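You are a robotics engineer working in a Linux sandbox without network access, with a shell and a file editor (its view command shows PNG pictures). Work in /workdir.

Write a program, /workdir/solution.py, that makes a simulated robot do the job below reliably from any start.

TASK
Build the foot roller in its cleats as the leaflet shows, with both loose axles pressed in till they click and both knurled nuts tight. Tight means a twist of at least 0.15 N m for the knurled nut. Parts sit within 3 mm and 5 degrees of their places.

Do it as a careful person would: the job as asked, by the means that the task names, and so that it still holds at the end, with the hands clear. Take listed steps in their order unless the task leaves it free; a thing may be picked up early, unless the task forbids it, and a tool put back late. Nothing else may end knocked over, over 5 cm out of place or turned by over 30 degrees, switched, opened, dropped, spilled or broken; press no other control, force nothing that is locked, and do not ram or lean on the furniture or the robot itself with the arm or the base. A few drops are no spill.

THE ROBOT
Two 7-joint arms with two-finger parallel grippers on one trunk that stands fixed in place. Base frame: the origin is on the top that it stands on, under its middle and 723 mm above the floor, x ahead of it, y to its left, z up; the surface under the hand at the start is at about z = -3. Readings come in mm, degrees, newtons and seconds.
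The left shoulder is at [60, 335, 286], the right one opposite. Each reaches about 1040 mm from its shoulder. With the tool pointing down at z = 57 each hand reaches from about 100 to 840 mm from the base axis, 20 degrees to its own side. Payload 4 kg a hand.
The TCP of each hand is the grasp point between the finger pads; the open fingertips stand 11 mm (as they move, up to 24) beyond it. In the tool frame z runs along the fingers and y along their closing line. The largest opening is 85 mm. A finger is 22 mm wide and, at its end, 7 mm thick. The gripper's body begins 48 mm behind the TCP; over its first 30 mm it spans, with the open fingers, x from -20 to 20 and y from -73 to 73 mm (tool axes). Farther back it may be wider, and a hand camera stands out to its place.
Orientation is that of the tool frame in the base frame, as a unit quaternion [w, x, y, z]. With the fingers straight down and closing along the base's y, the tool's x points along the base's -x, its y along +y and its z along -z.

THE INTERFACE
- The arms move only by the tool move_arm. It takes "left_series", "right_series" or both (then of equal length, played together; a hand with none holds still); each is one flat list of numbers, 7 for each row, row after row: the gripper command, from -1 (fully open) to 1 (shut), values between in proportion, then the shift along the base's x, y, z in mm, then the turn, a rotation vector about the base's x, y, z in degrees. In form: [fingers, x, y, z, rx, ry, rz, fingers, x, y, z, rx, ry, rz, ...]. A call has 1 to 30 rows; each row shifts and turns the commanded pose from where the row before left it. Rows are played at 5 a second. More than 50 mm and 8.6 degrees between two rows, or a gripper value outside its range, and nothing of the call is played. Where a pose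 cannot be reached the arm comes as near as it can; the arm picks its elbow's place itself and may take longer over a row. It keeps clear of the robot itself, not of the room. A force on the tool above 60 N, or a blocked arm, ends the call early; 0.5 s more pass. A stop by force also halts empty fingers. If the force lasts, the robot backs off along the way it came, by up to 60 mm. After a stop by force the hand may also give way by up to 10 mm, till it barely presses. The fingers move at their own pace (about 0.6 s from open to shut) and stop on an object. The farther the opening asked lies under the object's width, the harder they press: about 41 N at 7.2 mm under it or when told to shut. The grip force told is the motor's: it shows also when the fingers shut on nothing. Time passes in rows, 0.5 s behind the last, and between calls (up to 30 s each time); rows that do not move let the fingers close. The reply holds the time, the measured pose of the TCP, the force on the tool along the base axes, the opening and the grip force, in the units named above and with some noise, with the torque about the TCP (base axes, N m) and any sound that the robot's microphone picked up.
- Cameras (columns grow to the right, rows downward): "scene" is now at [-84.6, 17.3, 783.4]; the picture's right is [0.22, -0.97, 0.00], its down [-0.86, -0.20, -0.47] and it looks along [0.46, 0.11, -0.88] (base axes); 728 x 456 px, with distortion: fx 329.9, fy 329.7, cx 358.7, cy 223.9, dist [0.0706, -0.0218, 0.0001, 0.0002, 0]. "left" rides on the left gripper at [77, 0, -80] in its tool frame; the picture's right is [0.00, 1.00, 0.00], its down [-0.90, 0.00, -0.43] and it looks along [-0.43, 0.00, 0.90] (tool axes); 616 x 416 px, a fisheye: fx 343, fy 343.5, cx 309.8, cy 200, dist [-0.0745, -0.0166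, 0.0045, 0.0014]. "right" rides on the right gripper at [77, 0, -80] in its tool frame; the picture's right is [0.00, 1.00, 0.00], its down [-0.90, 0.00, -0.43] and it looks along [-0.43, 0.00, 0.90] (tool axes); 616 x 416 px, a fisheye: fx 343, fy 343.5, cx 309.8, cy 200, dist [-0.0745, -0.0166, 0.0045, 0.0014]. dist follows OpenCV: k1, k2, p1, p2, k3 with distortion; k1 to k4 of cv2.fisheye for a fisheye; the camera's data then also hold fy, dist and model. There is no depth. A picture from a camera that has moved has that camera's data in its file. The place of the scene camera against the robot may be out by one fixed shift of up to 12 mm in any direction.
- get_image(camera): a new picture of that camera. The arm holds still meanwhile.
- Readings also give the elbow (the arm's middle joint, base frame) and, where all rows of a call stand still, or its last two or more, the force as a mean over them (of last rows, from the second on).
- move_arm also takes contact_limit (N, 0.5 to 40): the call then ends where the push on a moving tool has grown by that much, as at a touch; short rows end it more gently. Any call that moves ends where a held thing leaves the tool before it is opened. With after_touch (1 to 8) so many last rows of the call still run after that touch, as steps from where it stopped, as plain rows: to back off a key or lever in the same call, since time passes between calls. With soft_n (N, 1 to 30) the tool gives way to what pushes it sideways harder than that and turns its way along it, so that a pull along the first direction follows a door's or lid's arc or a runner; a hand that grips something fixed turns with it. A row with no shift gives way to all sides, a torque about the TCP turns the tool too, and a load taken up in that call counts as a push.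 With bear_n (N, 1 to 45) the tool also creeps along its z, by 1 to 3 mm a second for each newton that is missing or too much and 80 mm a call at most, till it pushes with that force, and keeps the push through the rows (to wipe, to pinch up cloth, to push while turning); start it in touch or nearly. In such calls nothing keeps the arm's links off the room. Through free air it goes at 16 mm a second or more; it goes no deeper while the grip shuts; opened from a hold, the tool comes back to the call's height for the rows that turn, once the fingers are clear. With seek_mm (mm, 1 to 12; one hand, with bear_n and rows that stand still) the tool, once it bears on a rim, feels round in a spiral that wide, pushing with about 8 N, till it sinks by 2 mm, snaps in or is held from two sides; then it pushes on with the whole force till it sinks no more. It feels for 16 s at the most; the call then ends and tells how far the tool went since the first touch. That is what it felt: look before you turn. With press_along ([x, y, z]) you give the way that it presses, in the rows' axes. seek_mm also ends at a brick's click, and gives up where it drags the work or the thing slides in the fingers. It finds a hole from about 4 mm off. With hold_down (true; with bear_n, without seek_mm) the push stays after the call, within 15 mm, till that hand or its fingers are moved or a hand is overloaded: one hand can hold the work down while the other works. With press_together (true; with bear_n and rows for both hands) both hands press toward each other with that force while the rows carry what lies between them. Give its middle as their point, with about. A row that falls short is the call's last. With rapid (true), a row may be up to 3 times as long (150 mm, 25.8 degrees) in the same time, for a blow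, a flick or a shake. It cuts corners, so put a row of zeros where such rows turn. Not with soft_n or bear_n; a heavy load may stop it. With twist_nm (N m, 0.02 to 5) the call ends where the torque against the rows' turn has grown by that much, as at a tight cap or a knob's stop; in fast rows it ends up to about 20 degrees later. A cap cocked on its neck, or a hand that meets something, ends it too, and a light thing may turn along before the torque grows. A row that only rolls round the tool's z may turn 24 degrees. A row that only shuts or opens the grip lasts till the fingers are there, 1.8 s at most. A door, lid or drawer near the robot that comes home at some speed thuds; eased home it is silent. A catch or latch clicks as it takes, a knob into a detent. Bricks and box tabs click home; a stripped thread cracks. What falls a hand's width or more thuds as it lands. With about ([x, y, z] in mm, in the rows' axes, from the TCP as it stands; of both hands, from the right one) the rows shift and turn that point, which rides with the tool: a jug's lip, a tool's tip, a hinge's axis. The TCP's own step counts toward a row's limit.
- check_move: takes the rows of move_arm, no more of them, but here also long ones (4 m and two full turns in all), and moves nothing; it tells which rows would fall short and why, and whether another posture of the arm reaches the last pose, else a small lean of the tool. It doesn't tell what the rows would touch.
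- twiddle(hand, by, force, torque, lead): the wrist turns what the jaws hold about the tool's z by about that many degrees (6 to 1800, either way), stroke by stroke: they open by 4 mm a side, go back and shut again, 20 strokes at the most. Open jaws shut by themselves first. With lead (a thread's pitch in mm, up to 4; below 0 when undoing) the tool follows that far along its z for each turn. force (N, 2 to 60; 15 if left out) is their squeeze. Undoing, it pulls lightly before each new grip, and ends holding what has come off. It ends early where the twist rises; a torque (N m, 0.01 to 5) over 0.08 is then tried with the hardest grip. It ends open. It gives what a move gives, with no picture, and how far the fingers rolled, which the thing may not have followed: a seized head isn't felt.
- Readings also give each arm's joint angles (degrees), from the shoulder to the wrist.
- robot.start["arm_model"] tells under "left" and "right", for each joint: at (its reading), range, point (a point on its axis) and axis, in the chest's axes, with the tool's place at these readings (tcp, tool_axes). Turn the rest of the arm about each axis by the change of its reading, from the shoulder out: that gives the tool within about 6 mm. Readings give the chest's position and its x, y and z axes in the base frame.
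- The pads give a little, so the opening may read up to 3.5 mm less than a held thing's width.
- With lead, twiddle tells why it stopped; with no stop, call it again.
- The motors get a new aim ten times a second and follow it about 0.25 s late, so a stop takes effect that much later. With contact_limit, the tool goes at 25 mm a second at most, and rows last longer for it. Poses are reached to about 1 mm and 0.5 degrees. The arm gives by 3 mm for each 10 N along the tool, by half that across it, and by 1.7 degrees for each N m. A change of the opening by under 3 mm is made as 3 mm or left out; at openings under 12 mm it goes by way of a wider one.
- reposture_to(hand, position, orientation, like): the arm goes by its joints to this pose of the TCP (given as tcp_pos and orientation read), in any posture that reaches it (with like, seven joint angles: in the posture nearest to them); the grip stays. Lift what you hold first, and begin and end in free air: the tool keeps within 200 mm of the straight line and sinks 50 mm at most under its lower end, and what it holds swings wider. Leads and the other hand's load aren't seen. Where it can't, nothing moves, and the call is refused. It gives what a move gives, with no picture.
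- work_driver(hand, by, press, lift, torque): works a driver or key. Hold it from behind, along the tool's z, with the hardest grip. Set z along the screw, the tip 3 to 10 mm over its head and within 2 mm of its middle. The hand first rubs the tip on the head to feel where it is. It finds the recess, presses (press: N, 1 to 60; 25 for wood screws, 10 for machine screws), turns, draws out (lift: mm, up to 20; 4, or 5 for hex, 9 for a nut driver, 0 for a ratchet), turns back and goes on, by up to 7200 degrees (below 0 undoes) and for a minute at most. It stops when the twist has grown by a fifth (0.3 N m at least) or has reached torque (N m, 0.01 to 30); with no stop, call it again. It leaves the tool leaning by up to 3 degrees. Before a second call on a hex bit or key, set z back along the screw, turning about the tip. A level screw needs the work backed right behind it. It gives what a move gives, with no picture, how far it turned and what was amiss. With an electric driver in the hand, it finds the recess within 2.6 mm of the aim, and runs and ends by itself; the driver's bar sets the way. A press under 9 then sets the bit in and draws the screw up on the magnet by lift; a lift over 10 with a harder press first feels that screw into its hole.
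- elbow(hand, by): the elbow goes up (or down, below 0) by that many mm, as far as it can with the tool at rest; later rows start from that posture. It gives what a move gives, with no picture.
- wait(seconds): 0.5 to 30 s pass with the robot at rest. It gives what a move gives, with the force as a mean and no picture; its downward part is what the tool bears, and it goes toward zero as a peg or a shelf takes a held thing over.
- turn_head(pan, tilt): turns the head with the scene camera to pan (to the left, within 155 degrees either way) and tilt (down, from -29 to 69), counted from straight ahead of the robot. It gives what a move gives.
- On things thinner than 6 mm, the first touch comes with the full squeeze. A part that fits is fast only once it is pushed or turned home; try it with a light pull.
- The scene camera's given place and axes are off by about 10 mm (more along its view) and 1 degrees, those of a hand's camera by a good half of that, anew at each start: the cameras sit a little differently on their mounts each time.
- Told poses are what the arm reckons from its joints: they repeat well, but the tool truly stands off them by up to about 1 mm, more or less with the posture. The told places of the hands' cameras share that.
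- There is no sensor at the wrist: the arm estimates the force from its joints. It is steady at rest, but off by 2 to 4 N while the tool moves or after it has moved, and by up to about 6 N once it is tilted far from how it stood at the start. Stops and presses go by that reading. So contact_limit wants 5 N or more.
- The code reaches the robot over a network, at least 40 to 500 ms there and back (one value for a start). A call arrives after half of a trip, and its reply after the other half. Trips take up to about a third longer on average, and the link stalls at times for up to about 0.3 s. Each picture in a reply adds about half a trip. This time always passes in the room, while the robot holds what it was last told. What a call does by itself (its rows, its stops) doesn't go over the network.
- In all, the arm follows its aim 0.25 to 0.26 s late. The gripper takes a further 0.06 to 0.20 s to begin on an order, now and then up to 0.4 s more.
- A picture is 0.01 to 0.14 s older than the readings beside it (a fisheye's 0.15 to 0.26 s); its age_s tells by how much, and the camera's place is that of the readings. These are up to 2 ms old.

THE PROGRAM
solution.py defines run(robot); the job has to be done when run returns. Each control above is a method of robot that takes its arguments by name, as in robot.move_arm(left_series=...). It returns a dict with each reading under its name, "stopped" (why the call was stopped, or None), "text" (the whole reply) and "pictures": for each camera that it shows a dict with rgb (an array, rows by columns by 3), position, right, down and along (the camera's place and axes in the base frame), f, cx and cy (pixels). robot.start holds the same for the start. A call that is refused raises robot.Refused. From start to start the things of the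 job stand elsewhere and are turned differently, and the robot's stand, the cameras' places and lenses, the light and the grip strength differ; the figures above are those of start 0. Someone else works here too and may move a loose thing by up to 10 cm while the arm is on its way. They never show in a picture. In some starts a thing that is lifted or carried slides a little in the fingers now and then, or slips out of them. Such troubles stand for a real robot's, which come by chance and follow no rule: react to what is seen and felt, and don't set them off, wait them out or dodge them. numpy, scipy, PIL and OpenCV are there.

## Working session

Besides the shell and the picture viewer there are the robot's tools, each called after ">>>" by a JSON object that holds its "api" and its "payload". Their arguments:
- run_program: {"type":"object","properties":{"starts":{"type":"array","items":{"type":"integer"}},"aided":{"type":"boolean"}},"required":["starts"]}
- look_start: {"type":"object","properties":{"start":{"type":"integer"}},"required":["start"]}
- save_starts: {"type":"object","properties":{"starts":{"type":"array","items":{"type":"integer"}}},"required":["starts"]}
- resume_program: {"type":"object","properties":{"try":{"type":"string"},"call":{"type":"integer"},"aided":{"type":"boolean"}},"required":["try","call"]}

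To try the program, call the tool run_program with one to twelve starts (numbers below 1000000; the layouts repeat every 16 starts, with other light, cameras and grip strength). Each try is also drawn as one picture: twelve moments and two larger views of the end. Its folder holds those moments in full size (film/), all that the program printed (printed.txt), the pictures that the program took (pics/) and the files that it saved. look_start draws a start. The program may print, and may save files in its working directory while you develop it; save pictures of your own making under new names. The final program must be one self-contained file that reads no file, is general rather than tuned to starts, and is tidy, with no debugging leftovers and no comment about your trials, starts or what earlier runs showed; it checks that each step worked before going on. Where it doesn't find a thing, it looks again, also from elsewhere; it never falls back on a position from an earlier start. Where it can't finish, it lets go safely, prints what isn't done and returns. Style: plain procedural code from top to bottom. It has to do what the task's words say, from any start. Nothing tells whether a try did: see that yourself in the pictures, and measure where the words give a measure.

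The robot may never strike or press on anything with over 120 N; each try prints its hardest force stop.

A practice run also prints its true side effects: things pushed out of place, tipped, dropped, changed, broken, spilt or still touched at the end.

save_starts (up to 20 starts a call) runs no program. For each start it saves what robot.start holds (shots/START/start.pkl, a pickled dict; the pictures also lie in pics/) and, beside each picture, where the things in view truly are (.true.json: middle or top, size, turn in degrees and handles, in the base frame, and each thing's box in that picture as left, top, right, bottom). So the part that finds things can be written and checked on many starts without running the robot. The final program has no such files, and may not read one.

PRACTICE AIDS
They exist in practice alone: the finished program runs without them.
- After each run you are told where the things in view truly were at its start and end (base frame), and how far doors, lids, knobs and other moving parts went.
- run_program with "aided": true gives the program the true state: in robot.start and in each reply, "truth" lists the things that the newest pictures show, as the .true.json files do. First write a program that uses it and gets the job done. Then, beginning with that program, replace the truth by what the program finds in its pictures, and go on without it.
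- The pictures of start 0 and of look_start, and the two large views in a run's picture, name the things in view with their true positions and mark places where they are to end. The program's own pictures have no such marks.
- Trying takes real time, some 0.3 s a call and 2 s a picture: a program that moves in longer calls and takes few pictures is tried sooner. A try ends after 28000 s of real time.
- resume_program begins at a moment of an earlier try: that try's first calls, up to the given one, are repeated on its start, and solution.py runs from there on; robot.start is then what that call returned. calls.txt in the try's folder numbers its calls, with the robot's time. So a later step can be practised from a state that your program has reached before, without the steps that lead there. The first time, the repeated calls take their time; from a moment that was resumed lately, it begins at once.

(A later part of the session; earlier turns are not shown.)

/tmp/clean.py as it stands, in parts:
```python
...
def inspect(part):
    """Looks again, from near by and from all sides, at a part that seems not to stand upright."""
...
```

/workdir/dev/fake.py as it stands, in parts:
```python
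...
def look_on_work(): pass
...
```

```bash
cd /workdir && cat src/60_grasp.py
```

```text
# ------------------------------------------------------------------ planning a grip

def grip_pose(part, axes, offset):
    """The tool's pose that has the part's middle at this offset from the TCP."""
    return Record(centre=part.centre - axes @ offset, axes=axes)


def top_offset(part):
    """Where the middle of an upright part lies in the tool frame when it is held for fitting."""
    return UP * (fingertips(2 * part.half[-2]) - GRIP_DEPTH[part.kind] + part.half[-1])


def has_failed(hand, pose):
    return any(grip.hand == hand and length(grip.pose.centre - pose.centre) < 20
               and length(turn_vector(grip.pose.axes.T @ pose.axes)) < 20 for grip in job.failed)


def make_grip(hand, part, axes, offset, breadth):
    """A grip that is come down on from above. Its room is below 0 if that cannot be."""
    pose, closing = grip_pose(part, axes, offset), axes[:, 1]
    way_up = unit(UP - closing[2] * closing) * (90 if part.kind == "axle" and tilt_of(part) < 45 else 55)
    grip = Record(hand=hand, part=part, pose=pose, over=shifted(pose, way_up), offset=offset,
                  breadth=breadth, opening=breadth + 14, room=-1.0)
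    if reaches(hand, pose) and reaches(hand, grip.over) and not has_failed(hand, pose):
        solids = obstacles(part)
        grip.room = min(hand_room(hand, shifted(pose, share * way_up), grip.opening, solids) - margin
                        for share, margin in ((0, 0), (0.5, 0), (1, 9)))
    return grip


def top_grip(hands, part):
    """The best grip from which one of the hands can fit the part as it stands, or None."""
    home = tool_axes(job.mat.yaw + 180)
    if part.kind == "cheek":
        choices = [part.axes @ tool_axes(yaw) for yaw in (0, 180)]
    elif tilt_of(part) < 8 and (part.axes[2, 2] > 0 or part.kind not in ONE_WAY_UP):
        choices = [about_z(turn) @ home for turn in range(-180, 180, 15)]
    else:
        return None
    grips = [make_grip(hand, part, axes, top_offset(part), 2 * part.half[-2])
             for hand in hands for axes in choices]
    return max((grip for grip in grips if grip.room > 1), default=None,
               key=lambda grip: (min(grip.room, 6) - length(turn_vector(grip.pose.axes.T @ home)) / 45
                                 - 3 * job.parked[grip.hand]))


def deepest_grip(hand, part, yaw, pitches, depths, breadth, off_middle):
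    """The deepest grip in which the fingertips end less than these depths under the part's middle.

    Of the two pitches and depths, the first are for taking the part, the second for setting it down.
    """
    tips, slants, axes = fingertips(breadth), np.radians(pitches), tool_axes(yaw, pitches[0])
    for ahead in np.arange(tips - 17, tips - 2.5, 1.5):
        for aside in (0, 2, -2, 4, -4) + (6, -6, 8, -8) * (part.kind in OFF_MIDDLE):
            lowest = (tips - ahead) * np.cos(slants) + 11 * np.abs(np.sin(slants)) - aside * np.sin(slants)
            if (lowest < depths).all():
                offset = np.array([aside, 0, ahead]) - off_middle @ axes
                grip = make_grip(hand, part, axes, offset, breadth)
                if grip.room > 1.5:
                    return Record(**vars(grip), then=pitches[1])
    return None


def ways_to_turn(part, lie):
    """The tool's yaw, its pitch for taking the part and for setting it down, and the breadth gripped.

    Between the two pitches the part turns about the closing line, till its top is at the angle
    lie from upright: 0, 90 or 180.
    """
    if part.kind == "cheek":
        return [(heading(part.axes[:, 0]) + turn, pitch, pitch, 2 * part.half[1])
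                for turn in (0, 180) for pitch in range(-40, 41, 10)]
    radius, half = part.half
    axis = part.axes[:, 2]
    yaws = job.mat.yaw + np.arange(0, 360, 30) if tilt_of(part) < 8 else heading(axis) + np.array([0, 180])
    ways = []
    for yaw in yaws:
        for down in [-axis] if part.kind in ONE_WAY_UP else [axis, -axis]:
            along = heading([-down[2], down @ about_z(yaw)[:, 0]])
            for goal in {wrap(lie), wrap(-lie)}:
                ways += [(yaw, pitch, wrap(pitch - along + goal), 2 * radius) for pitch in range(-65, 50, 5)]
        if lie == 90 and tilt_of(part) > 80 and part.kind != "axle":
            ways += [(yaw + 90, pitch, pitch, 2 * half) for pitch in range(-60, 50, 15)]
    return [way for way in ways if -66 < way[2] < 48]


def turning_grips(hand, part, lie):
    """Grips by which the hand can put the part down with this lie, easiest first."""
    ways = ways_to_turn(part, lie)
    ways.sort(key=lambda way: max(abs(way[1]), abs(way[2])) + abs(wrap(way[0] - 180)) / 30)
    for along in OFF_MIDDLE.get(part.kind, sorted({0, round(8 * part.axes[2, 2])}, key=abs)):
        off_middle = along * part.axes[:, 0 if part.kind == "cheek" else 2]
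        point = part.centre + off_middle
        ground = ground_level(point + 15 * ring(UP, 8)).min()
        depths = (point[2] - ground - 0.5, part.half[0 if lie == 90 else -1] - 0.5)
        for yaw, pitch, then, breadth in ways:
            if reaches(hand, Record(centre=point + 12 * UP, axes=tool_axes(yaw, pitch))):
                grip = deepest_grip(hand, part, yaw, (pitch, then), depths, breadth, off_middle)
                if grip is not None:
                    yield grip


def free_spots(part, lie):
    """Places on the mat with room round them, those on the part's way to the cleats first.

    An axle stands only in a socket.
    """
    others = others_than(part)
    if part.kind == "axle" and lie == 0:
        return [socket.centre - socket.half[1] * UP for socket in job.sockets
                if clear_of(others, socket.centre, 3)]
    deep, wide = job.mat.half - max(40, part.half[1] + 5)
    spots = from_frame(job.mat, grid(np.arange(-deep, deep, 30), np.arange(-wide, wide, 30))).reshape(-1, 3)
    room = np.min([distance(solid, spots + 8 * UP) for solid in job.fixed + job.sockets + others], axis=0)
    cost = length(spots - part.centre) + 0.8 * length(spots - job.base.centre) - 6 * np.minimum(room, 70)
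    return [spots[i] for i in np.argsort(cost) if room[i] > 34]


def serves(hand, spot):
    """Whether the hand can come straight down on a part that stands at this spot."""
    return all(reaches(hand, Record(centre=spot + up * UP, axes=tool_axes(job.mat.yaw + 180)))
               for up in (25, 120))


def landings(grip, spots, lie):
    """Grips at which the part can be let go again on these spots, those with the least swing first."""
    held = in_hand(grip.pose, grip.part)
    start = posture(grip.hand, grip.pose)
    for spot in spots:
        options = []
        for yaw in job.mat.yaw + np.arange(0, 360, 30):
            axes = tool_axes(yaw, grip.then)
            put = carried(Record(centre=spot, axes=axes), held)
            put.centre = spot + UP * put.half[0 if lie == 90 else -1]
            joints = posture(grip.hand, grip_pose(put, axes, grip.offset))
            if joints is not None:
                options.append((np.abs(joints - start) @ [1, 1, 1, 1, 1, 1, 0.5], axes, put))
        beside = [solid for solid in obstacles(grip.part)[2:] if distance(solid, spot) > 1]
        for _, axes, put in sorted(options, key=lambda option: option[0]):
            release = make_grip(grip.hand, put, axes, grip.offset, grip.breadth)
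            if release.room > 0 and gap(part_balls(put), beside) > 9:
                yield release
                if lie != 90 and put.kind != "cheek":
                    break


def shifts(part, lie, hands):
    """Grips and landings that put the part down with this lie, within reach of one of the hands."""
    spots = free_spots(part, lie)
    for hand in sorted(SIDE, key=lambda hand: length(part.centre - shoulder(hand))):
        shared = list(islice((spot for spot in spots if serves(hand, spot)
                              and any(serves(taker, spot) for taker in hands)), 40))
        for grip in islice(turning_grips(hand, part, lie), 4):
            for release in islice(landings(grip, shared, lie), 15 if lie == 90 else 6):
                yield grip, release


def plan_shift(part, hands, below=270):
    """A grip and a landing that leave the part standing ready for one of the hands, or None.

    If need be the part first goes on its side, or a nut on its head, where it can be turned further.
    """
    for lie in range(0, min(below, {"cheek": 90, "nut": 270}.get(part.kind, 180)), 90):
        for grip, release in shifts(part, lie, SIDE if lie else hands):
            if plan_shift(release.part, hands, lie) if lie else top_grip(hands, release.part):
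                return grip, release
    return None


# ------------------------------------------------------------------ taking a part

def look_closely(grip):
    """Goes to just above the grip. Returns its part as the hand's camera has it from there."""
    part = grip.part
    if width(grip.hand) > grip.opening + 3:
        set_fingers(grip.hand, grip.opening)
    travel(grip.hand, grip.over)
    set_fingers(grip.hand, grip.opening)
    _DEV.tag = "hover " + part.kind  # DEV
    view = mark_work(look(grip.hand))
    if np.mean(in_the_open(view, outline(view, part)[0])) < (0.2 if part.kind in OFF_MIDDLE else 0.5):
        say("   blind", part.kind)  # DEV
        return part
    seen = fit_part(part, [view], (6, 4, 3, 2, 1.5))
    say("   hover", grip.hand, part.kind, seen.centre, "moved", seen.centre - part.centre, "match", seen.match, "grow", getattr(seen, "grow", 0), "grip", heading(grip.pose.axes[:, 0]), angle_between(grip.pose.axes[:, 0], UP) - 90, grip.offset, grip.room)  # DEV
    if seen.match < 0.25:
        raise Trouble(f"the {part.kind} is not where it was")
    if part.kind == "nut" and part.axes[2, 2] > 0.99 and hole_at_top([view], seen):
        flip(seen)
    return seen


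def feel(hand, goal, step, slack):
    """Feels the way to the goal. Returns how far short of it something is met.

    A touch more than slack short of the goal may be an error of the arm's estimate, and is tried again.
    """
    way = unit(goal.centre - job.aim[hand].centre)
    for _ in range(2):
        stopped = move(hand, goal, step, contact_limit=8.5)
        short = (goal.centre - tool(hand).centre) @ way if stopped else 0.0
        if short < slack or "left the tool" in stopped:
            break
    return short


def take(grip):
    """Grips the part and lifts it. False if a close look shows that it lies the other way round."""
    hand, part = grip.hand, grip.part
    job.failed.append(grip)
    seen = look_closely(grip)
    if seen.axes[:, 2] @ part.axes[:, 2] < 0:
        flip(part)
        return False
    turn = about_z(turn_vector(seen.axes @ part.axes.T)[2] if part.kind == "cheek" or tilt_of(part) > 8 else 0)
    pose = Record(centre=seen.centre + turn @ (grip.pose.centre - part.centre), axes=turn @ grip.pose.axes)
    way_up = unit(grip.over.centre - grip.pose.centre)
    go(hand, shifted(pose, grip.over.centre - grip.pose.centre - 20 * way_up))
    short = feel(hand, pose, 45, 2.5)
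    if short:
        go(hand, shifted(pose, (short + 1.5) * way_up))
    if short > 2.5 or abs(set_fingers(hand, 0) - grip.breadth) > 4.5:
        set_fingers(hand, grip.opening)
        go(hand, shifted(pose, grip.over.centre - grip.pose.centre))
        raise Trouble(f"the fingers did not get the {part.kind}")
    held = in_hand(tool(hand), seen)
    say("   held", held.centre, "width", width(hand), grip.breadth, job.now[hand + "_wrist_force"], job.now[hand + "_finger_force"])  # DEV
    held.centre[1] = 0
    held.source = Record(hand=hand, pose=job.aim[hand], over=shifted(job.aim[hand], 55 * UP))
    job.held[hand] = held
    job.parts = others_than(part)
    job.failed.pop()
    go(hand, held.source.over)
    return True


def holds(hand):
    return job.held[hand] is not None and width(hand) > 1.2 * job.held[hand].half.min()


def lower(hand, goal, step=4.0, slack=np.inf):
    """Feels the way down to the goal with a part. Returns how far above it something is met."""
    short = feel(hand, goal, step, slack)
    if not holds(hand):
        raise Trouble("the part has slipped out of the fingers")
    return short


def seek(hand, force, reach):
    """Feels round for the hole or peg under the held part, and pushes the part on with this force."""
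    press(hand, force, 4, seek_mm=reach, press_along=[0, 0, -1])


def let_go(hand, z):
    """Opens the fingers and draws them straight up to the height z."""
    if job.opening[hand] == 0:
        set_fingers(hand, width(hand) + 14)
    job.held[hand] = None
    go(hand, at_height(job.aim[hand], z))


def set_down(release):
    """Sets what the hand holds down, on the ground or into its socket, and lets go of it."""
    hand, held = release.hand, job.held[release.hand]
    job.failed.append(release)
    travel(hand, release.over)
    job.failed.pop()
    upright = tilt_of(carried(release.pose, held)) < 8
    short = lower(hand, shifted(release.pose, 0.7 * UP), slack=8)
    for reach in (5, 10):
        if held.kind == "axle" and upright and short > 15:
            seek(hand, 10, reach)
            short = tool(hand).centre[2] - release.pose.centre[2]
            say("   socket", tool(hand).centre - release.pose.centre)  # DEV
    part = settled(carried(tool(hand), held))
    job.parts.append(part)
    let_go(hand, release.over.centre[2])
    rise(hand, part.centre[2] + part.half[-1] * upright + 45)


def fetch(kind, hands):
    """Gets a part of this kind into one of the hands, held from above. Returns that hand."""
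    for _ in range(8):
        parts = sorted((part for part in job.parts if part.kind == kind),
                       key=lambda part: length(part.centre - job.base.centre))
        grip = next(filter(None, (top_grip(hands, part) for part in parts)), None)
        if grip is not None:
            if take(grip):
                return grip.hand
            continue
        doubtful = [part for part in parts if part.doubtful]
        for part in doubtful:
            inspect(part)
        if doubtful:
            continue
        grip, release = next(filter(None, (plan_shift(part, hands) for part in parts)), (None, None))
        if grip is not None:
            say("   shift", kind, "tilt", tilt_of(grip.part), "to", release.pose.centre, grip.then)  # DEV
            if take(grip):
                set_down(release)
        elif job.failed:
            job.failed.clear()
        else:
            break
    raise Trouble(f"no {kind} is to be had")
```

```bash
cd /workdir && cat src/70_build.py src/55_survey.py
```

```text
# ------------------------------------------------------------------ fitting a part

def in_place(step):
    """The step's part, in its place."""
    height = step.level + (SIZES[step.kind][-1] + SIZES["cheek"][2]) / 2
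    part = make_part(step.kind, from_frame(job.base, np.array([step.place, 0, height]) * job.scale))
    part.axes = job.base.axes
    return part


def seat(hand, step, offset):
    """The tool's pose when the step's part, held at this offset, is in its place as this arm has it.

    The fingers close across the row of axles. For a nut the wrist is wound back, and the
    pose's "stroke" tells how far it has room to roll from there.
    """
    top = job.top[hand]
    middle = from_frame(top, np.array([step.place, 0, step.level + SIZES[step.kind][-1] / 2]) * job.scale)
    yaws = [heading(top.axes[:, 0]) + 180]
    if step.kind == "nut":
        tried = heading(middle - shoulder(hand)) + 180 + np.linspace(STROKE, -STROKE, 25) / 2
        free = [reaches(hand, Record(centre=middle + offset[2] * UP, axes=tool_axes(yaw))) for yaw in tried]
        yaws = tried[largest_patch(np.array(free))] if any(free) else yaws
    axes = tool_axes(yaws[0])
    return Record(centre=middle - axes @ offset, axes=axes, stroke=yaws[0] - yaws[-1])


def lead_in(step):
    """How far above its place the step's part is when it first can meet the work."""
    return (HOLE_DEPTH if step.kind == "axle" else STUD_HEIGHT - step.level) * job.scale


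def above(step, home):
    """The pose from which the step's part is lowered onto the work."""
    return shifted(home, (lead_in(step) + 16) * UP)


def lift_off(hand, step, home):
    """Draws the held part straight up off the work, and holds it above the pose home."""
    go(hand, at_height(job.aim[hand], above(step, home).centre[2]))
    go(hand, above(step, home))


def hands_for(step):
    """The hands that can fit the step's part."""
    hands = []
    for hand in SIDE:
        home = seat(hand, step, top_offset(make_part(step.kind, job.base.centre)))
        poses = [shifted(home, up * UP) for up in (max(lead_in(step) - 90, 0), lead_in(step) + 30)]
        if all(reaches(hand, pose) for pose in poses) and (step.kind != "nut" or home.stroke > 130):
            hands.append(hand)
    return hands


def clicked():
    return "snap" in job.heard or "click" in job.heard


def press_axle(hand, step, home):
    """Presses the axle into its hole till it clicks. If it does not, the hand feels round for the hole."""
    job.heard = ""
    for reach in (0, 5, 10):
        lower(hand, shifted(home, 2 * UP), 3)
        full(hand, home)  # DEV
        if reach:
            seek(hand, 45, reach)
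            full(hand, home)  # DEV
        if not clicked():
            press(hand, 45, 10)
            full(hand, home)  # DEV
        if clicked():
            return
        lift_off(hand, step, home)
    raise Trouble("the axle did not click in")


def slide_on(hand, step, home):
    """Slides a roller or the cheek down the axles, to its place or till the palm is near their ends.

    A part that lands on an axle's end has shifted in the fingers, and is offered again a little aside.
    """
    axle_top = SIZES["axle"][1] - HOLE_DEPTH if step.kind == "fluted" else STUD_HEIGHT
    lowest = max(job.top[hand].centre[2] + axle_top * job.scale - PALM + 5, home.centre[2] - 5)
    threaded = home.centre[2] + (axle_top - step.level) * job.scale - 6
    for aside in ((0, 0), (3, 0), (-3, 0), (6, 0), (-6, 0), (0, 3), (0, -3), (9, 0), (-9, 0)):
        goal = shifted(home, home.axes[:, :2] @ aside)
        if any(aside):
            lift_off(hand, step, goal)
        lower(hand, at_height(goal, lowest))
        full(hand, home)  # DEV
        if tool(hand).centre[2] < threaded:
            return
    raise Trouble(f"the {step.kind} does not go down")


def roll(hand, angle, sink=0.0, **options):
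    """Rolls the hand clockwise while it sinks by so much. Returns how far it got."""
    start, count = job.aim[hand], int(abs(angle) / 24.01) + 1
    way = np.array([0, 0, -sink, 0, 0, -angle])
    if play(hand, [way / count] * count, **options):
        job.aim[hand] = tool(hand)
        rolled = heading(start.axes[:, 0]) - heading(tool(hand).axes[:, 0])
        return angle / 2 + wrap(rolled - angle / 2)
    job.aim[hand] = turned(shifted(start, way[:3]), -angle)
    return angle


def twist(hand):
    return job.now[hand + "_torque"][2]


def tighten(hand, opening):
    """Twists the nut on by small steps with the hardest grip, then opens. Returns the twist that it bore.

    The steps also make good what the hand has undone as it swung back from a stop.
    """
    set_fingers(hand, 0)
    twists = [twist(hand)]
    while len(twists) < 28 and twists[-1] - min(twists) < 3 * TIGHT:
        roll(hand, 1)
        twists.append(twist(hand))
    set_fingers(hand, opening)
    say("      twists", np.round(100 * np.array(twists)).astype(int), "idle", twist(hand), "borne", max(twists) - twist(hand))  # DEV
    return max(twists) - twist(hand)


def screw_nut(hand, step, home):
    """Runs the nut down its stud, stroke by stroke with a grip of about 40 N, and tightens it.

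    A nut that binds within its first turns is cocked: that stroke is undone. It runs stiffly
    before it is home, so at first twice the twist is asked for. A nut that may have taken to its
    thread is never lifted again, since the work would come with it.
    """
    height = min(lower(hand, home, 2), lead_in(step))
    full(hand, home)  # DEV
    knurls, squeeze = width(hand), np.clip(290 / job.now[hand + "_finger_force"], 3.5, 9)
    lead = home.stroke / 360 * THREAD_PITCH
    advance, enough = 0.0, 2 * TIGHT
    for stroke in range(int(20 / lead)):
        angle = roll(hand, home.stroke, lead + (0.3 if stroke else 1.3), twist_nm=0.55)
        say("   stroke", angle, advance, "real", round(time.time() - _DEV.t)); full(hand, home)  # DEV
        binds = angle != home.stroke
        if binds and advance < 2:
            roll(hand, -angle)
            continue
        advance += angle / 360 * THREAD_PITCH
        if binds or advance > height + 0.7:
            if tighten(hand, knurls + 11) > enough:
                return
            enough = max(enough - 0.06, TIGHT)
        else:
            set_fingers(hand, knurls + 11)
        roll(hand, -angle)
        move(hand, shifted(home, max(height - advance, 0) * UP))
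        if set_fingers(hand, knurls - squeeze) < knurls - 2.5 and job.now[hand + "_finger_force"] < 4:
            job.held[hand] = None
            raise Trouble("the nut has fallen off its stud")
    set_fingers(hand, knurls + 11)
    job.faults.append("a nut is not tight")


def tick_off(step):
    job.fixed.append(in_place(step))
    job.steps.remove(step)


def do_step(step):
    hand = fetch(step.kind, hands_for(step))
    home = seat(hand, step, job.held[hand].centre)
    travel(hand, above(step, home))
    checkpoint("over")  # DEV
    fit = {"axle": press_axle, "nut": screw_nut}.get(step.kind, slide_on)
    if step.kind == "nut" and _DEV.conf.get("no_screw"): fit = lambda *a: (lower(hand, home, 2), full(hand, home))  # DEV
    fit = mischief(fit)  # DEV
    clear = job.top[hand].centre[2] + STUD_HEIGHT + 55
    try:
        fit(hand, step, home)
    except Trouble:
        if holds(hand):
            lift_off(hand, step, home)
        else:
            let_go(hand, clear)
        raise
    tick_off(step)
    let_go(hand, clear)


# ------------------------------------------------------------------ after a mishap


def put_back(hand):
    if holds(hand):
        set_down(job.held[hand].source)
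    job.held[hand] = None


def is_there(part):
    """Whether a look from the side, with nothing else in line, shows this part on the work."""
    poses = []
    for far, pitch in ((220, 25), (220, 10), (290, 25), (290, 10)):
        for yaw in job.mat.yaw + np.array([90, -90, 70, -70, 110, -110]):
            sight = about_z(yaw) @ about_y(27)[:, 0]
            if clear_of(job.parts + job.sockets, part.centre + np.outer(range(-far, 400, 10), sight), 15).all():
                poses.append(camera_pose(part.centre - far * sight, yaw, pitch))
    for hand in sorted(SIDE, key=job.parked.get):
        _DEV.tag = "side " + part.kind  # DEV
        view = look_from(hand, poses)
        if view is not None:
            probes = part.centre + 6 * UP + np.outer([-0.65, 0.65], part.half[-2] * view.axes[:, 0])
            say("   side", part.kind, sample(view.warmth, project(view, probes)), project(view, probes).ravel())  # DEV
            return (sample(view.warmth, project(view, probes)) > 0.2).all()
    return False


def look_on_work():
    """Finds out whether a missing part has fallen into its place.

    A roller or the cheek is then done with; an axle or a nut is taken from there again.
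    """
    kind = job.steps[0].kind
    steps = [step for step in job.steps if step.kind == kind]
    if count_of(kind, job.parts) < len(steps):
        step = next((step for step in steps[:2] if is_there(in_place(step))), None)
        if step is not None and kind in ONE_WAY_UP:
            job.parts.append(make_part(kind, in_place(step).centre + LOOSE_HEIGHT[kind] * UP))
        elif step is not None:
            tick_off(step)


def recover(attempt):
    """After a mishap: puts back what is still held, and looks for all loose parts again."""
    for hand in SIDE:
        put_back(hand)
    survey((0, 50, -50)[attempt % 3])
    look_on_work()


def leaflet_steps():
    """What goes where, in the leaflet's order; levels count from the base cheek's top."""
    inner, outer = ROW[[2, 1]], ROW[[3, 0]]
    stack = 4 * SIZES["fluted"][1]
    plan = [("axle", place, -HOLE_DEPTH) for place in inner]
    plan += [("fluted", place, layer * stack / 4) for layer in range(4) for place in inner]
    plan += [("grooved", place, layer * stack / 3) for layer in range(3) for place in outer]
    plan += [("cheek", 0, stack)] + [("nut", place, stack + SIZES["cheek"][2]) for place in outer]
    return [Record(kind=kind, place=place, level=level) for kind, place, level in plan]


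def build():
    """Works through the steps. After a mishap it looks round again and takes the step anew."""
    while job.steps:
        checkpoint("step")  # DEV
        job.failed = []
        for attempt in range(ATTEMPTS):
            try:
                if attempt:
                    recover(attempt - 1)
                do_step(job.steps[0])
                break
            except (Trouble, job.robot.Refused) as trouble:
                print(f"Mishap: {trouble}")
                say("TROUBLE", trouble)  # DEV
                checkpoint("trouble")  # DEV
                if attempt == ATTEMPTS - 1 or not job.steps:
                    return


def withdraw():
    """Puts back what is still held, and takes both hands away from the work."""
    for hand in sorted(SIDE, key=job.parked.get):
        for action in (put_back, park):
            try:
                action(hand)
            except (Trouble, job.robot.Refused) as trouble:
                print(f"Mishap: {trouble}")


def run(robot):
    vars(job).clear()
    robot = Counted(robot)  # DEV
    job.robot, job.now = robot, robot.start
    job.aim = {hand: tool(hand) for hand in SIDE}
    job.opening = dict.fromkeys(SIDE, FULL_OPENING)
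    job.held, job.parked = dict.fromkeys(SIDE), dict.fromkeys(SIDE, False)
    job.mount, job.top, job.parts, job.sockets, job.faults = {}, {}, [], [], []
    job.steps, job.heard, job.red_limit = leaflet_steps(), "", 0.04
    if resumed(): return build(), withdraw(), say("DONE", len(job.steps), "left")  # DEV
    try:
        learn_workplace()
    except (Trouble, robot.Refused) as trouble:
        print(f"Nothing is built: {trouble}")
        return
    build()
    withdraw()
    say("DONE", len(job.steps), "left, real", round(time.time() - _DEV.t))  # DEV
    if job.steps:
        job.faults.append("still to be fitted: " + ", ".join(step.kind for step in job.steps))
    print("Not done: " + "; ".join(job.faults) if job.faults else "The foot roller is built.")


# ------------------------------------------------------------------ getting to know the workplace

def find_workplace():
    """Finds the mat and the cleats roughly, with the head's camera. Returns the cleats' middle."""
    view = make_view(job.now["pictures"]["scene"])
    for pan in (15, 0, 30, -15, 15):
        job.mat = find_mat(view)
        cleats = None if job.mat is None else find_cleats(view, job.mat)
        if cleats is not None:
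            job.table = job.mat.centre[2] - MAT_THICKNESS
            job.leaflet = leaflet_space(job.mat, 15)
            job.fixed = [box(job.mat.centre, job.mat.axes, [*job.mat.half, 160])]
            return cleats
        note(job.robot.turn_head(pan=pan, tilt=60))
        view = look("scene")
    raise Trouble("the mat with the cleats is not to be seen")


def view_of_cleats(hand, cleats, turn, pitch, place):
    """A picture of the cleats with the hand so turned and its camera at about this place."""
    yaw = heading(cleats - shoulder(hand)) + 180 + turn
    return look_from(hand, [camera_pose(cleats + about_z(yaw) @ (np.array(place) * [near, near, 1] + up * UP),
                                        yaw, pitch * near)
                            for near in (1, 0.7, 0.4, 0) for up in (0, 25, 50, 90)])


def view_from_above(hand, spot, height=380):
    """A picture down on the ground from about over this spot."""
    away = unit((spot - shoulder(hand)) * [1, 1, 0])
    return look_from(hand, [camera_pose(spot + aside * away + (height + up) * UP, job.mat.yaw + 180, pitch)
                            for aside in (0, 50, -50, 100, -100, 160, -160) for up in (0, -40, 40)
                            for pitch in (-12, 0, 12)])


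def views_of_half(hand, shift=0):
    """Pictures of the hand's half of the mat and of the table round it."""
    job.opening[hand] = FULL_OPENING
    spots = [(130, 70), (-40, 70), (-40, 240), (130, 240), (150, 410), (0, 430)]
    views = [view_from_above(hand, from_frame(job.mat, [x + shift, SIDE[hand] * (y + abs(shift)), 0]))
             for x, y in spots]
    return [view for view in views if view is not None]


def calibrate(hand, cleats):
    """Finds the hand camera's mount, and the base cheek as this arm has it, from the two holes.

    Returns the pictures of this hand's half of the table, which serve for both.
    """
    _DEV.tag = "cal"  # DEV
    stands = [(90, 0, (-30, 150, 255)), (90, 25, (-110, -130, 230)), (90, -20, (-130, 0, 280)),
              (-90, -20, (-130, 0, 280)), (-90, 25, (-110, 130, 230)), (-90, 0, (-30, -150, 255))]
    views = [view_of_cleats(hand, cleats, *stand) for stand in stands[::-SIDE[hand]]]
    _DEV.tag = "survey"  # DEV
    half = views_of_half(hand)
    for turn in (0, 50, -50, None):
        sights = [(view, base_holes(view, cleats)) for view in views + half if view is not None]
        sights = [sight for sight in sights if sight[1] is not None]
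        fit = fit_mount(sights, cleats) if len(sights) >= 4 else None
        if fit is not None: say("   doubt", fit.doubt, [s[0].n for s in sights])  # DEV
        if fit is not None and np.sum(fit.misses < 1) >= 5 and fit.doubt < (2 if turn is None else 1.4):
            break
        if turn is None:
            raise Trouble(f"the {hand} camera does not find the holes of the base cheek")
        views += [view_of_cleats(hand, cleats, turn, pitch, place) for _, pitch, place in stands[:3]]
    job.mount[hand] = fit.mount
    job.top[hand] = Record(centre=(fit.near + fit.far) / 2, axes=about_z(heading(fit.far - fit.near)),
                           scale=length(fit.far - fit.near) / (ROW[2] - ROW[1]))
    return half


def agree_on_height(views):
    """Shifts both cameras along their tools till they see the base cheek at the same height."""
    level = np.mean([job.top[hand].centre[2] for hand in SIDE])
    for hand in SIDE:
        view = next(view for view in views if view.camera == hand)
        job.mount[hand][:3] += (job.top[hand].centre[2] - level) * view.tool.axes[:, 2] @ view.axes
        job.top[hand].centre[2] = level
    return [remounted(view, job.mount[view.camera]) for view in views]


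def learn_workplace():
    """Finds the cleats, the mat and all loose parts."""
    cleats = find_workplace()
    views = agree_on_height(calibrate("left", cleats) + calibrate("right", cleats))
    left, right = job.top["left"], job.top["right"]
    job.scale = (left.scale + right.scale) / 2
    thickness = SIZES["cheek"][2] * job.scale
    job.base = make_part("cheek", (left.centre + right.centre - thickness * UP) / 2,
                         left.axes[:, 0] + right.axes[:, 0])
    mat = job.mat
    mat.centre = np.array([*(mat.centre + job.base.centre - cleats)[:2], job.base.centre[2] - thickness / 2])
    mat.axes, mat.yaw = job.base.axes, heading(job.base.axes[:, 0])
    job.table = mat.centre[2] - MAT_THICKNESS * job.scale
    measure_mat(views)
    job.leaflet = leaflet_space(mat, 3)
    job.fixed = [box(job.base.centre - thickness / 2 * UP, mat.axes, size / 2) for size in CLEATS * job.scale]
    job.fixed.append(job.base)
    job.fixed += [post(from_frame(job.base, [x * job.scale, 0, thickness / 2]), 6, STUD_HEIGHT * job.scale)
                  for x in ROW[[0, 3]]]
    say("scale", job.scale, "mat", mat.centre, mat.half, "left-right", left.centre - right.centre)  # DEV
    job.parts = find_parts(views, mat.centre, mat.half + 200)


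def survey(shift):
    """Finds all loose parts anew, from places that are shifted against the first ones."""
    _DEV.tag = "survey%d" % _DEV.calls  # DEV
    hands = sorted(SIDE, key=job.parked.get)
    views = views_of_half(hands[0], shift) + views_of_half(hands[1], shift)
    job.parts = find_parts(views, job.mat.centre, job.mat.half + 200)


def inspect(part):
    """Looks again, from near by and from all sides, at a part that seems not to stand upright."""
    hand = min(SIDE, key=lambda hand: length(part.centre - shoulder(hand)))
    job.opening[hand], part.doubtful = FULL_OPENING, False
    _DEV.tag = "near%d" % _DEV.calls  # DEV
    views = [view_from_above(hand, part.centre + job.mat.axes @ [x, y, 0], 220)
             for x, y in ((135, 0), (45, 100), (-30, 0), (45, -100))]
    views = [mark_work(view) for view in views if view is not None]
    seen = round_part_at(views, part.centre)
    if seen is not None and seen.match > 0.3:
        if seen.axes[:, 2] @ part.axes[:, 2] < 0:
            flip(seen)
        if seen.kind == "nut" and hole_at_top(views, seen):
            flip(seen)
        job.parts = others_than(part) + [seen]
    if seen is not None: say("   near", part.kind, part.centre, part.axes[:, 2], part.match, "->", seen.kind, seen.centre, seen.axes[:, 2], seen.match, [view.n for view in views], getattr(seen, "votes", ""))  # DEV
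```

```bash
cd /workdir && cat dev/fake.py dev/t_plan.py dev/t_mc.py dev/lab.py dev/t_none.py dev/ed.py dev/devtools.py
```

```text
# a robot that does exactly what it is told, for trying the planner offline
exec(open('/workdir/dev/lab.py').read())
import copy
from collections import Counter
LOG=[]
def say(*a): LOG.append(a)
def log(*a): pass
full=checkpoint=log
_DEV.conf={}; _DEV.calls=0; _DEV.t=0
class Fake:
    class Refused(Exception): pass
    def __init__(s):
        s.q={h:stations(h)[-1] for h in SIDE}; s.p={h:arm_pose(h,s.q[h]) for h in SIDE}; s.w=dict.fromkeys(SIDE,85.); s.breadth=0
    def reply(s):
        r={'stopped':None,'clock':0}
        for h in SIDE:
            x,y,z,w=Rotation.from_matrix(s.p[h].axes).as_quat()
            r.update({h+'_tcp_pos':s.p[h].centre,h+'_orientation':[w,x,y,z],h+'_joint angles':s.q[h],h+'_grip_width':s.w[h],h+'_wrist_force':[0,0,0],h+'_finger_force':50})
        return r
    def move_arm(s,**k):
        h='left' if 'left_series' in k else 'right'
        for row in np.reshape(k[h+'_series'],(-1,7)):
            s.p[h]=Record(centre=s.p[h].centre+row[1:4],axes=turn_matrix(row[4:])@s.p[h].axes); s.w[h]=(1-row[0])/2*FULL_OPENING or s.breadth
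        q=posture(h,s.p[h])
        if q is None: LOG.append(('limit',h,s.p[h].centre.round()))
        else: s.q[h]=q
        return s.reply()
    def reposture_to(s,hand,position,orientation,like):
        w,x,y,z=orientation; s.p[hand]=Record(centre=np.array(position),axes=Rotation.from_quat([x,y,z,w]).as_matrix()); s.q[hand]=np.array(like); return s.reply()
def look_closely(grip):
    if width(grip.hand)>grip.opening+3: set_fingers(grip.hand,grip.opening)
    travel(grip.hand,grip.over); set_fingers(grip.hand,grip.opening); job.robot.breadth=grip.breadth; return grip.part
def mischief(fit): return lambda hand,step,home: move(hand,shifted(home,max(lead_in(step)-90,0)*UP))
def survey(shift):
    for hand in sorted(SIDE,key=job.parked.get):
        n=len(views_of_half(hand,shift))
        if n<6: LOG.append(('views',hand,n))
def look(hand): return 1
def look_on_work(): pass
def fresh(run,old=False):
    first_state(run); job.parts=job.parts if old else pickle.load(open(f'/workdir/dev/parts/{run}.pkl','rb')); upgrade(); job.robot=Fake(); job.now=job.robot.reply(); job.aim={h:tool(h) for h in SIDE}; job.parked=dict.fromkeys(SIDE,True); job.faults=[]; LOG.clear()
_print=print
def print(*a): LOG.append(('print',*a))
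def summary(): return [(a[0].strip(),*a[1:2]) if 'shift' in a[0] else a[1:] if a[0]=='print' else a for a in LOG if a[0].strip() in ('shift','print','limit','views')]
def stage(run,k):
    fresh([r for r in RUNS if r.endswith('start%d'%run)][0])
    for s in job.steps[:k]:
        tick_off(s); job.parts.pop(min((i for i,p in enumerate(job.parts) if p.kind==s.kind),key=lambda i:length(job.parts[i].centre-job.base.centre)))
    del job.steps[1:]; job.parts=[p for p in job.parts if p.kind!=job.steps[0].kind]
def sg(g): return g.hand[0],round(wrap(heading(g.pose.axes[:,0])+180-job.mat.yaw)),round(angle_between(g.pose.axes[:,0],UP)-90),round(getattr(g,'then',0)),g.offset.round().tolist(),round(float(g.room),1)
_travel=travel
def travel(hand,goal):
    q0=joints_of(hand); p0=tool(hand)
    try: return _travel(hand,goal)
    except Trouble:
        _print('   STUCK',hand,'held',job.held[hand] is not None)
        for q in (joints_of(hand),posture(hand,goal)):
            p=arm_pose(hand,q); O=obstacles()+surroundings(hand); G=[hand_room(hand,p,width(hand),[o]) for o in O]; i=int(np.argmin(G))
            _print('     ',p.centre.round(),q.round(),'room',round(arm_room(hand,q,surroundings(hand))),round(G[i],1),i,O[i].kind,'w',round(width(hand)),[swing_is_clear(hand,s,q) for s in stations(hand)])
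        raise
exec(open('/workdir/dev/fake.py').read())
for run in RUNS[int(sys.argv[1])::2]:
    fresh(run); t=time.time(); H=Counter((s.kind,*hands_for(s)) for s in job.steps if len(hands_for(s))<2); S=[float(seat(h,s,UP*20).stroke) for s in job.steps[-2:] for h in SIDE]
    build(); withdraw(); _print(run,len(job.steps),round(time.time()-t),dict(H),S if min(S)<287 else '',summary(),flush=True)
# t_mc.py seed kind where count : random poses through the planner
exec(open('/workdir/dev/fake.py').read())
rng=np.random.default_rng(int(sys.argv[1])); ATTEMPTS=2
for spec in sys.argv[2:]:
  kind,where,N=spec.split(':'); C=Counter(); n=0; T=0
  while n<int(N):
    run=rng.choice(RUNS); fresh(run)
    k=rng.choice([i for i,s in enumerate(job.steps) if s.kind==kind])
    for s in job.steps[:k]:
        tick_off(s); job.parts.pop(min((i for i,p in enumerate(job.parts) if p.kind==s.kind),key=lambda i:length(job.parts[i].centre-job.base.centre)))
    del job.steps[1:]; p=job.parts.pop(rng.choice([i for i,p in enumerate(job.parts) if p.kind==kind]))
    for q in job.parts:
        if q.kind==kind: q.kind='x'
    for _ in range(200):
        if where=='frame': c=from_frame(job.base,[rng.uniform(-140,140)*(0.5 if kind=='cheek' else 1),rng.uniform(-1,1)*(95 if kind in OFF_MIDDLE else 65),0])
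        elif where=='moved': c=p.centre+rng.uniform(40,100)*about_z(rng.uniform(0,360))[:,0]
        else: c=p.centre+rng.uniform()*(job.base.centre-p.centre)+rng.normal(0,25,3)
        if kind=='cheek': q=make_part(kind,[*c[:2],job.base.centre[2]],about_z(job.mat.yaw+rng.normal(0,5))[:,0])
        else:
            W=ways_to_rest(kind,c); W=W[1:7] if kind=='axle' else W; q=W[0] if rng.uniform()<0.35 and kind!='axle' else W[rng.integers(len(W))]
            if tilt_of(q)>85: q.axes=about_z(rng.uniform(0,360))@q.axes
            elif rng.uniform()<0.4: flip(q)
        q.centre[2]+=0.01
        if gap(part_balls(q),obstacles())>-0.1 and gap(part_balls(q),obstacles()[2:])>0.7 and (kind!='cheek' or ground_level(c)>job.table): break
    else: continue
    job.parts.append(q); n+=1; t=time.time(); build(); T=max(T,time.time()-t); S=summary()
    C['fail' if job.steps else sum(a[0]=='shift' for a in S)]+=1
    if job.steps or any('Mishap' in a[0] for a in S):
        O=obstacles(q)[2:]; g=[gap(part_balls(q),[o]) for o in O]; i=int(np.argmin(g)); m=to_frame(job.mat,q.centre)
        _print('  FAIL' if job.steps else '  ok',run[9:],q.centre[:2].round(),'base',to_frame(job.base,q.centre)[:2].round(),'off mat',(np.abs(m[:2])-job.mat.half).max().round(),'t',round(angle_between(q.axes[:,2],UP)),'y',round(heading(q.axes[:,0 if kind=='cheek' else 2])-job.mat.yaw),'near',['leaf','post','post'][i] if i<3 else O[i].kind,round(g[i]),{a[0][8:22] for a in S if 'Mishap' in a[0]},flush=True)
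  _print(spec,dict(C),round(T),flush=True)
# offline access to the program's functions and to recorded tries
import glob, json, pickle, sys, os, time
for f in sorted(glob.glob('/workdir/src/*.py')): exec(compile(open(f).read(), f, 'exec'))
np.set_printoptions(precision=2, suppress=True, linewidth=200)
_DEV=Record(n=0)
def say(*a): print(*[round(float(x), 2) if isinstance(x, (float, np.floating)) else x for x in a])
def rdir(run): return glob.glob(f'/workdir/runs/{run}')[0]
def metas(run): return [pickle.load(open(f,'rb')) for f in sorted(glob.glob(rdir(run)+'/v*.pkl'))]
def load(run, n, state=False, mount=True):
    d=rdir(run); pics=[p for p in sorted(glob.glob(d+'/pics/*.png'),key=lambda p:int(os.path.basename(p).split('_')[0]))][-len(glob.glob(d+'/v*.pkl')):]
    m=pickle.load(open(f'{d}/v{n:03d}.pkl','rb')); p=json.load(open(pics[n-1][:-3]+'json')); p['rgb']=cv2.imread(pics[n-1])[:,:,::-1]
    v=make_view(p); v.rgb=p['rgb']
    for k in ('camera','opening','tool','n','tag'): setattr(v,k,m.get(k))
    if state: vars(job).update(m['job'])
    return remounted(v,job.mount[v.camera]) if mount and v.camera in getattr(job,'mount',{}) else v
def tagged(run, tag, cam=None, **k): return [load(run,m['n'],**k) for m in metas(run) if m['tag']==tag and cam in (None,m['camera'])]
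def truth(start):
    seen={}
    if not os.path.exists(f'/workdir/shots/{start}'): start%=16
    for c in ('scene','left','right'):
        for t in json.load(open(f'/workdir/shots/{start}/pics/000_{c}.true.json'))['things']: seen[(t['name'],tuple(t['centre']))]=t
    return list(seen.values())
def crop(v, P, half=50, size=250, marks=(), img=None):
    c=project(v,P) if len(P)==3 else np.array(P,float); k=size/(2*half)
    M=np.array([[k,0,size/2-k*c[0]],[0,k,size/2-k*c[1]]]); im=cv2.warpAffine(np.ascontiguousarray(v.rgb if img is None else img),M,(size,size),flags=cv2.INTER_CUBIC)
    for pts,col in marks:
        pts=np.asarray(pts)
        if not pts.size: continue
        pts=project(v,pts) if pts.shape[-1]==3 else pts
        for q in pts.reshape(-1,2): cv2.circle(im,tuple(int(round(x*8)) for x in M@[*q,1]),7,col,-1,cv2.LINE_AA,3)
    cv2.putText(im,str(getattr(v,'n','')),(2,12),0,0.45,(255,255,0),1)
    return im
def sheet(ims, cols, name='a'):
    h=max(i.shape[0] for i in ims); w=max(i.shape[1] for i in ims); M=np.zeros((h*((len(ims)+cols-1)//cols),w*cols,3),np.uint8)
    for k,i in enumerate(ims): M[k//cols*h:k//cols*h+i.shape[0],k%cols*w:k%cols*w+i.shape[1]]=i
    cv2.imwrite(f'/workdir/v/{name}.png',M[:,:,::-1])
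def plane(v,o,a,b,ra,rb,res,step=10):
    B,A=np.meshgrid(np.arange(rb[0],rb[1],res),np.arange(ra[0],ra[1],res),indexing='ij')
    uv=project(v,np.array(o,float)+A[...,None]*np.array(a)+B[...,None]*np.array(b)).astype(np.float32)
    im=cv2.remap(np.ascontiguousarray(v.rgb),uv[...,0],uv[...,1],cv2.INTER_CUBIC); g=im.copy()
    for t in range(-2000,2000,step):
        c=(255,0,0) if t==0 else (0,255,255); x=int(round((t-ra[0])/res)); y=int(round((t-rb[0])/res))
        cv2.line(g,(x,0),(x,5000),c,1); cv2.line(g,(0,y),(5000,y),c,1)
    return cv2.addWeighted(im,0.65,g,0.35,0)
def side(v,o,ra,rb,res,step=10): return plane(v,o,unit(np.cross(UP,v.centre-np.array(o))),-UP,ra,rb,res,step)
RUNS=[os.path.basename(d) for d in sorted(glob.glob('/workdir/runs/018*')+glob.glob('/workdir/runs/020*'),key=lambda d:int(d.split('start')[1]))]
def first_state(run,k=0):
    f=sorted(glob.glob(rdir(run)+'/c*.pkl'),key=lambda f:int(f.split('/c')[-1][:-4]))[k]
    vars(job).clear(); vars(job).update(pickle.load(open(f,'rb'))); job.failed=[]
    job.now={h+'_joint angles':[12-SIDE[h]*job.mat.yaw,-3,0,55,0,70,0] for h in SIDE}
    for p in job.parts:
        if getattr(p,'opens',None) is not None and p.kind=='nut' and p.opens@p.axes[:,2]>0: flip(p)
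def upgrade():
    for s in job.fixed+job.sockets+[job.leaflet]:
        if not hasattr(s,'kind'): s.kind=None
    if job.fixed[2].kind!='cheek':
        job.fixed[:1]=[box(job.base.centre-job.base.half[2]*UP,job.mat.axes,size/2) for size in CLEATS*job.scale]+[job.base]
    for p in job.parts+job.fixed:
        if not hasattr(p,'identity'): p.identity=object()
    if not hasattr(job,'red_limit'): job.red_limit=0.04
_fs=first_state
def first_state(run,k=0): _fs(run,k); upgrade()
def surveys(run):
    "yields (tag, views, truth) with job set"
    M=metas(run); first_state(run); tags=[]
    for m in M:
        if m['tag'].startswith('survey') and m['tag'] not in tags: tags.append(m['tag'])
    bad=[int(x) for x in re.findall(r' v(\d+)\] TROUBLE (?:the nut does not take|the fluted does not go)',open(rdir(run)+'/log.txt').read())]
    for t in tags:
        last=[m for m in M if m['tag']==t][-1]
        if bad and last['n']>bad[0]: return
        if t!='survey': vars(job).update(last['job']); upgrade()
        T={}
        for m in M:
            if m['tag']==t:
                for x in m['truth'] or []: T[tuple(np.round(np.array(x['centre'])/4))]=x
        yield t,(lambda t=t:[load(run,m['n']) for m in M if m['tag']==t]),list(T.values())
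import re
exec(open('/workdir/dev/lab.py').read())
def at(run,c):
    vars(job).clear(); vars(job).update(pickle.load(open(f'{rdir(run)}/c{c}.pkl','rb'))); job.failed=[]
    job.now={h+'_joint angles':[12-SIDE[h]*job.mat.yaw,-3,0,55,0,70,0] for h in SIDE}
if __name__=='__main__':
  for run,c in (('021_start7',376),('021_start7',588),('021_start7',627),('021_start12',363),('021_start13',425),('021_start18',439),('021_start20',389)):
    at(run,c); step=job.steps[0]; hands=hands_for(step)
    print(run,c,step.kind,hands,'scale',job.scale)
    for p in job.parts:
        if p.kind==step.kind:
            t=time.time()
            print('  ',p.centre,'in mat',np.abs(to_frame(job.mat,p.centre))[:2]-job.mat.half,'z',p.centre[2]-job.mat.centre[2],p.half,'tilt',round(tilt_of(p),1),p.axes[2],'top',bool(top_grip(hands,p)),'shift',bool(plan_shift(p,hands)),round(time.time()-t,1))
            print('     grips',{(h,l):len(list(islice(turning_grips(h,p,l),4))) for h in SIDE for l in (0,90,180)})
import re
def sub(f, a, b):
    f='/workdir/src/'+f+'.py'; s=open(f).read(); assert s.count(a)==1,(f,a,s.count(a)); open(f,'w').write(s.replace(a,b))
def func(f, name, new):
    f='/workdir/src/'+f+'.py'; s=open(f).read(); m=re.search(r'^def '+name+r'\(.*?(?=^\n\n|\Z)', s, re.S|re.M); assert m,(f,name)
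    open(f,'w').write(s[:m.start()]+new.lstrip('\n')+s[m.end():] if new else s[:m.start()]+s[m.end()+2:])
import pickle, time, os, json  # DEV
_DEV = Record(n=0, calls=0, t=time.time(), conf={}, done=0)  # DEV
class Counted:  # DEV
    def __init__(self, robot): self._r = robot  # DEV
    def __getattr__(self, name):  # DEV
        f = getattr(self._r, name)  # DEV
        if name in ("start", "Refused"): return f  # DEV
        def call(**k):  # DEV
            r = f(**k); _DEV.calls += 1; _DEV.truth = r.get("truth")  # DEV
            h = k.get("hand") or ("left" if "left_series" in k else "right")  # DEV
            print(_DEV.calls, r.get("clock"), "real", round(time.time() - _DEV.t), name, {a: b for a, b in k.items() if not isinstance(b, list)}, h, *[r.get(h + x) for x in ("_tcp_pos", "_wrist_force", "_torque", "_grip_width", "_joint angles")], r.get("stopped"), file=open("trace.txt", "a"))  # DEV
            return r  # DEV
        return call  # DEV
def state(): return {k: x for k, x in vars(job).items() if k not in ("robot", "now", "views")}  # DEV
def log(r):  # DEV
    extra = {k: v for k, v in r.items() if not k.startswith(("left_", "right_", "chest", "head", "stopped in")) and "joints allow" not in k and k not in ("text", "clock", "pictures", "truth") and v}  # DEV
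    if extra: say("      !", {k: v.split("; the commanded")[0].replace("the force on the tool changed by as much as was asked", "touch") if isinstance(v, str) else v for k, v in extra.items()})  # DEV
def keep(v):  # DEV
    _DEV.n += 1; v.n = _DEV.n  # DEV
    pickle.dump({k: x for k, x in vars(v).items() if k in ("centre", "axes", "camera", "opening", "tool", "n")} | {"tag": getattr(_DEV, "tag", ""), "clock": job.now["clock"], "truth": _DEV.truth, "job": state()}, open(f"v{_DEV.n:03d}.pkl", "wb"))  # DEV
def say(*a):  # DEV
    with np.printoptions(precision=2, suppress=True, linewidth=200): print(f"[{job.now['clock']:.0f} c{_DEV.calls} v{_DEV.n}]", *[round(float(x), 2) if isinstance(x, (float, np.floating)) else x for x in a], file=open('log.txt', 'a'))  # DEV
def full(hand, home):  # DEV
    say("   at", tool(hand).centre - home.centre, "F", job.now[hand + "_wrist_force"], "T", job.now[hand + "_torque"], "w", width(hand), "g", job.now[hand + "_finger_force"], "j7", joints_of(hand)[6])  # DEV
    print(_DEV.calls, job.now["text"], file=open("texts.txt", "a"))  # DEV
def checkpoint(name):  # DEV
    pickle.dump(state(), open(f"c{_DEV.calls}.pkl", "wb"))  # DEV
    if name == "step":  # DEV
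        say("STEP", 19 - len(job.steps), job.steps[0].kind, job.steps[0].place, job.steps[0].level, "real", round(time.time() - _DEV.t))  # DEV
        _DEV.done += 1  # DEV
        if _DEV.done >= _DEV.conf.get("steps", 99): del job.steps[1:]  # DEV
def resumed():  # DEV
    _DEV.conf = conf = _CONF; job.failed = []  # DEV
    if job.now["clock"] < 1: return False  # DEV
    saved = pickle.load(open("/workdir/runs/" + conf["state"], "rb")); _DEV.calls = conf.get("call") or int(conf["state"].split("/c")[-1][:-4])  # DEV
    vars(job).update(saved.get("job", saved)); note(job.robot.wait(seconds=0.5))  # DEV
    if conf.get("exec"): exec(open("/workdir/dev/" + conf["exec"]).read(), globals())  # DEV
    return True  # DEV
def mischief(fit):  # DEV
    n = str(19 - len(job.steps)); what = _DEV.conf.get("mischief", {}).pop(n, None)  # DEV
    if what is None: return fit  # DEV
    def drop(hand, step, home):  # DEV
        say("   MISCHIEF", what)  # DEV
        goal = shifted(home, home.axes[:, :2] @ what[1:]); goal.stroke = home.stroke; go(hand, above(step, goal))  # DEV
        if what[0] == "aim": return fit(hand, step, goal)  # DEV
        set_fingers(hand, width(hand) + 10); job.held[hand] = None; raise Trouble("let fall for a test")  # DEV
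    return drop  # DEV
```

```bash
cd /workdir && python3 - <<'E'
s=open('dev/lab.py').read()
s=s.replace("        if not hasattr(p,'identity'): p.identity=object()\n","        if not hasattr(p,'identity'): p.identity=object()\n        if not hasattr(p,'doubtful'): p.doubtful=False\n")
open('dev/lab.py','w').write(s)
s=open('dev/fake.py').read()
s=s.replace("def look_on_work(): pass\n","def look_on_work(): pass\ndef inspect(part): part.doubtful=False\n")
open('dev/fake.py','w').write(s)
E
cp -r src dev/src_022b
(timeout 570 python3 dev/t_plan.py 0 > /tmp/p0.txt 2>&1 &  timeout 570 python3 dev/t_plan.py 1 > /tmp/p1.txt 2>&1; wait); cat /tmp/p0.txt /tmp/p1.txt | cut -c1-400
```

```text
018_start1 0 36 {}  [('shift', 'fluted'), ('shift', 'fluted'), ('shift', 'fluted'), ('shift', 'grooved'), ('shift', 'grooved'), ('shift', 'nut')]
018_start3 0 39 {}  [('shift', 'fluted'), ('shift', 'grooved'), ('shift', 'nut'), ('shift', 'nut')]
020_start5 0 34 {}  [('shift', 'fluted'), ('shift', 'grooved')]
020_start7 0 29 {}  [('shift', 'fluted'), ('shift', 'grooved')]
020_start9 0 39 {}  [('shift', 'fluted'), ('shift', 'grooved'), ('shift', 'grooved'), ('shift', 'grooved')]
020_start11 0 46 {('axle', 'right'): 1, ('fluted', 'right'): 4, ('grooved', 'left'): 3, ('grooved', 'right'): 3, ('nut', 'left'): 1, ('nut', 'right'): 1} [288.0, 288.0, 0.0, 156.0] [('shift', 'fluted'), ('shift', 'fluted'), ('shift', 'fluted'), ('shift', 'fluted'), ('shift', 'fluted'), ('shift', 'fluted'), ('shift', 'cheek')]
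020_start13 0 45 {('grooved', 'right'): 3}  [('shift', 'fluted'), ('shift', 'fluted'), ('shift', 'fluted'), ('shift', 'fluted'), ('shift', 'nut')]
020_start15 0 19 {}  [('shift', 'fluted')]
018_start2 0 41 {}  [('shift', 'fluted'), ('shift', 'grooved'), ('shift', 'grooved'), ('shift', 'grooved')]
018_start4 0 34 {}  [('shift', 'fluted'), ('shift', 'fluted'), ('shift', 'grooved'), ('shift', 'grooved')]
020_start6 0 30 {}  [('shift', 'grooved'), ('shift', 'cheek')]
020_start8 0 29 {}  [('shift', 'fluted'), ('shift', 'grooved')]
020_start10 0 62 {}  [('shift', 'fluted'), ('shift', 'fluted'), ('shift', 'grooved'), ('shift', 'nut'), ('shift', 'nut')]
020_start12 0 33 {}  [('shift', 'grooved'), ('shift', 'grooved')]
020_start14 0 35 {}  [('shift', 'fluted'), ('shift', 'grooved'), ('shift', 'grooved'), ('shift', 'nut'), ('shift', 'nut')]
020_start16 0 37 {}  [('shift', 'fluted'), ('shift', 'fluted'), ('shift', 'grooved'), ('shift', 'grooved'), ('shift', 'nut')]
```

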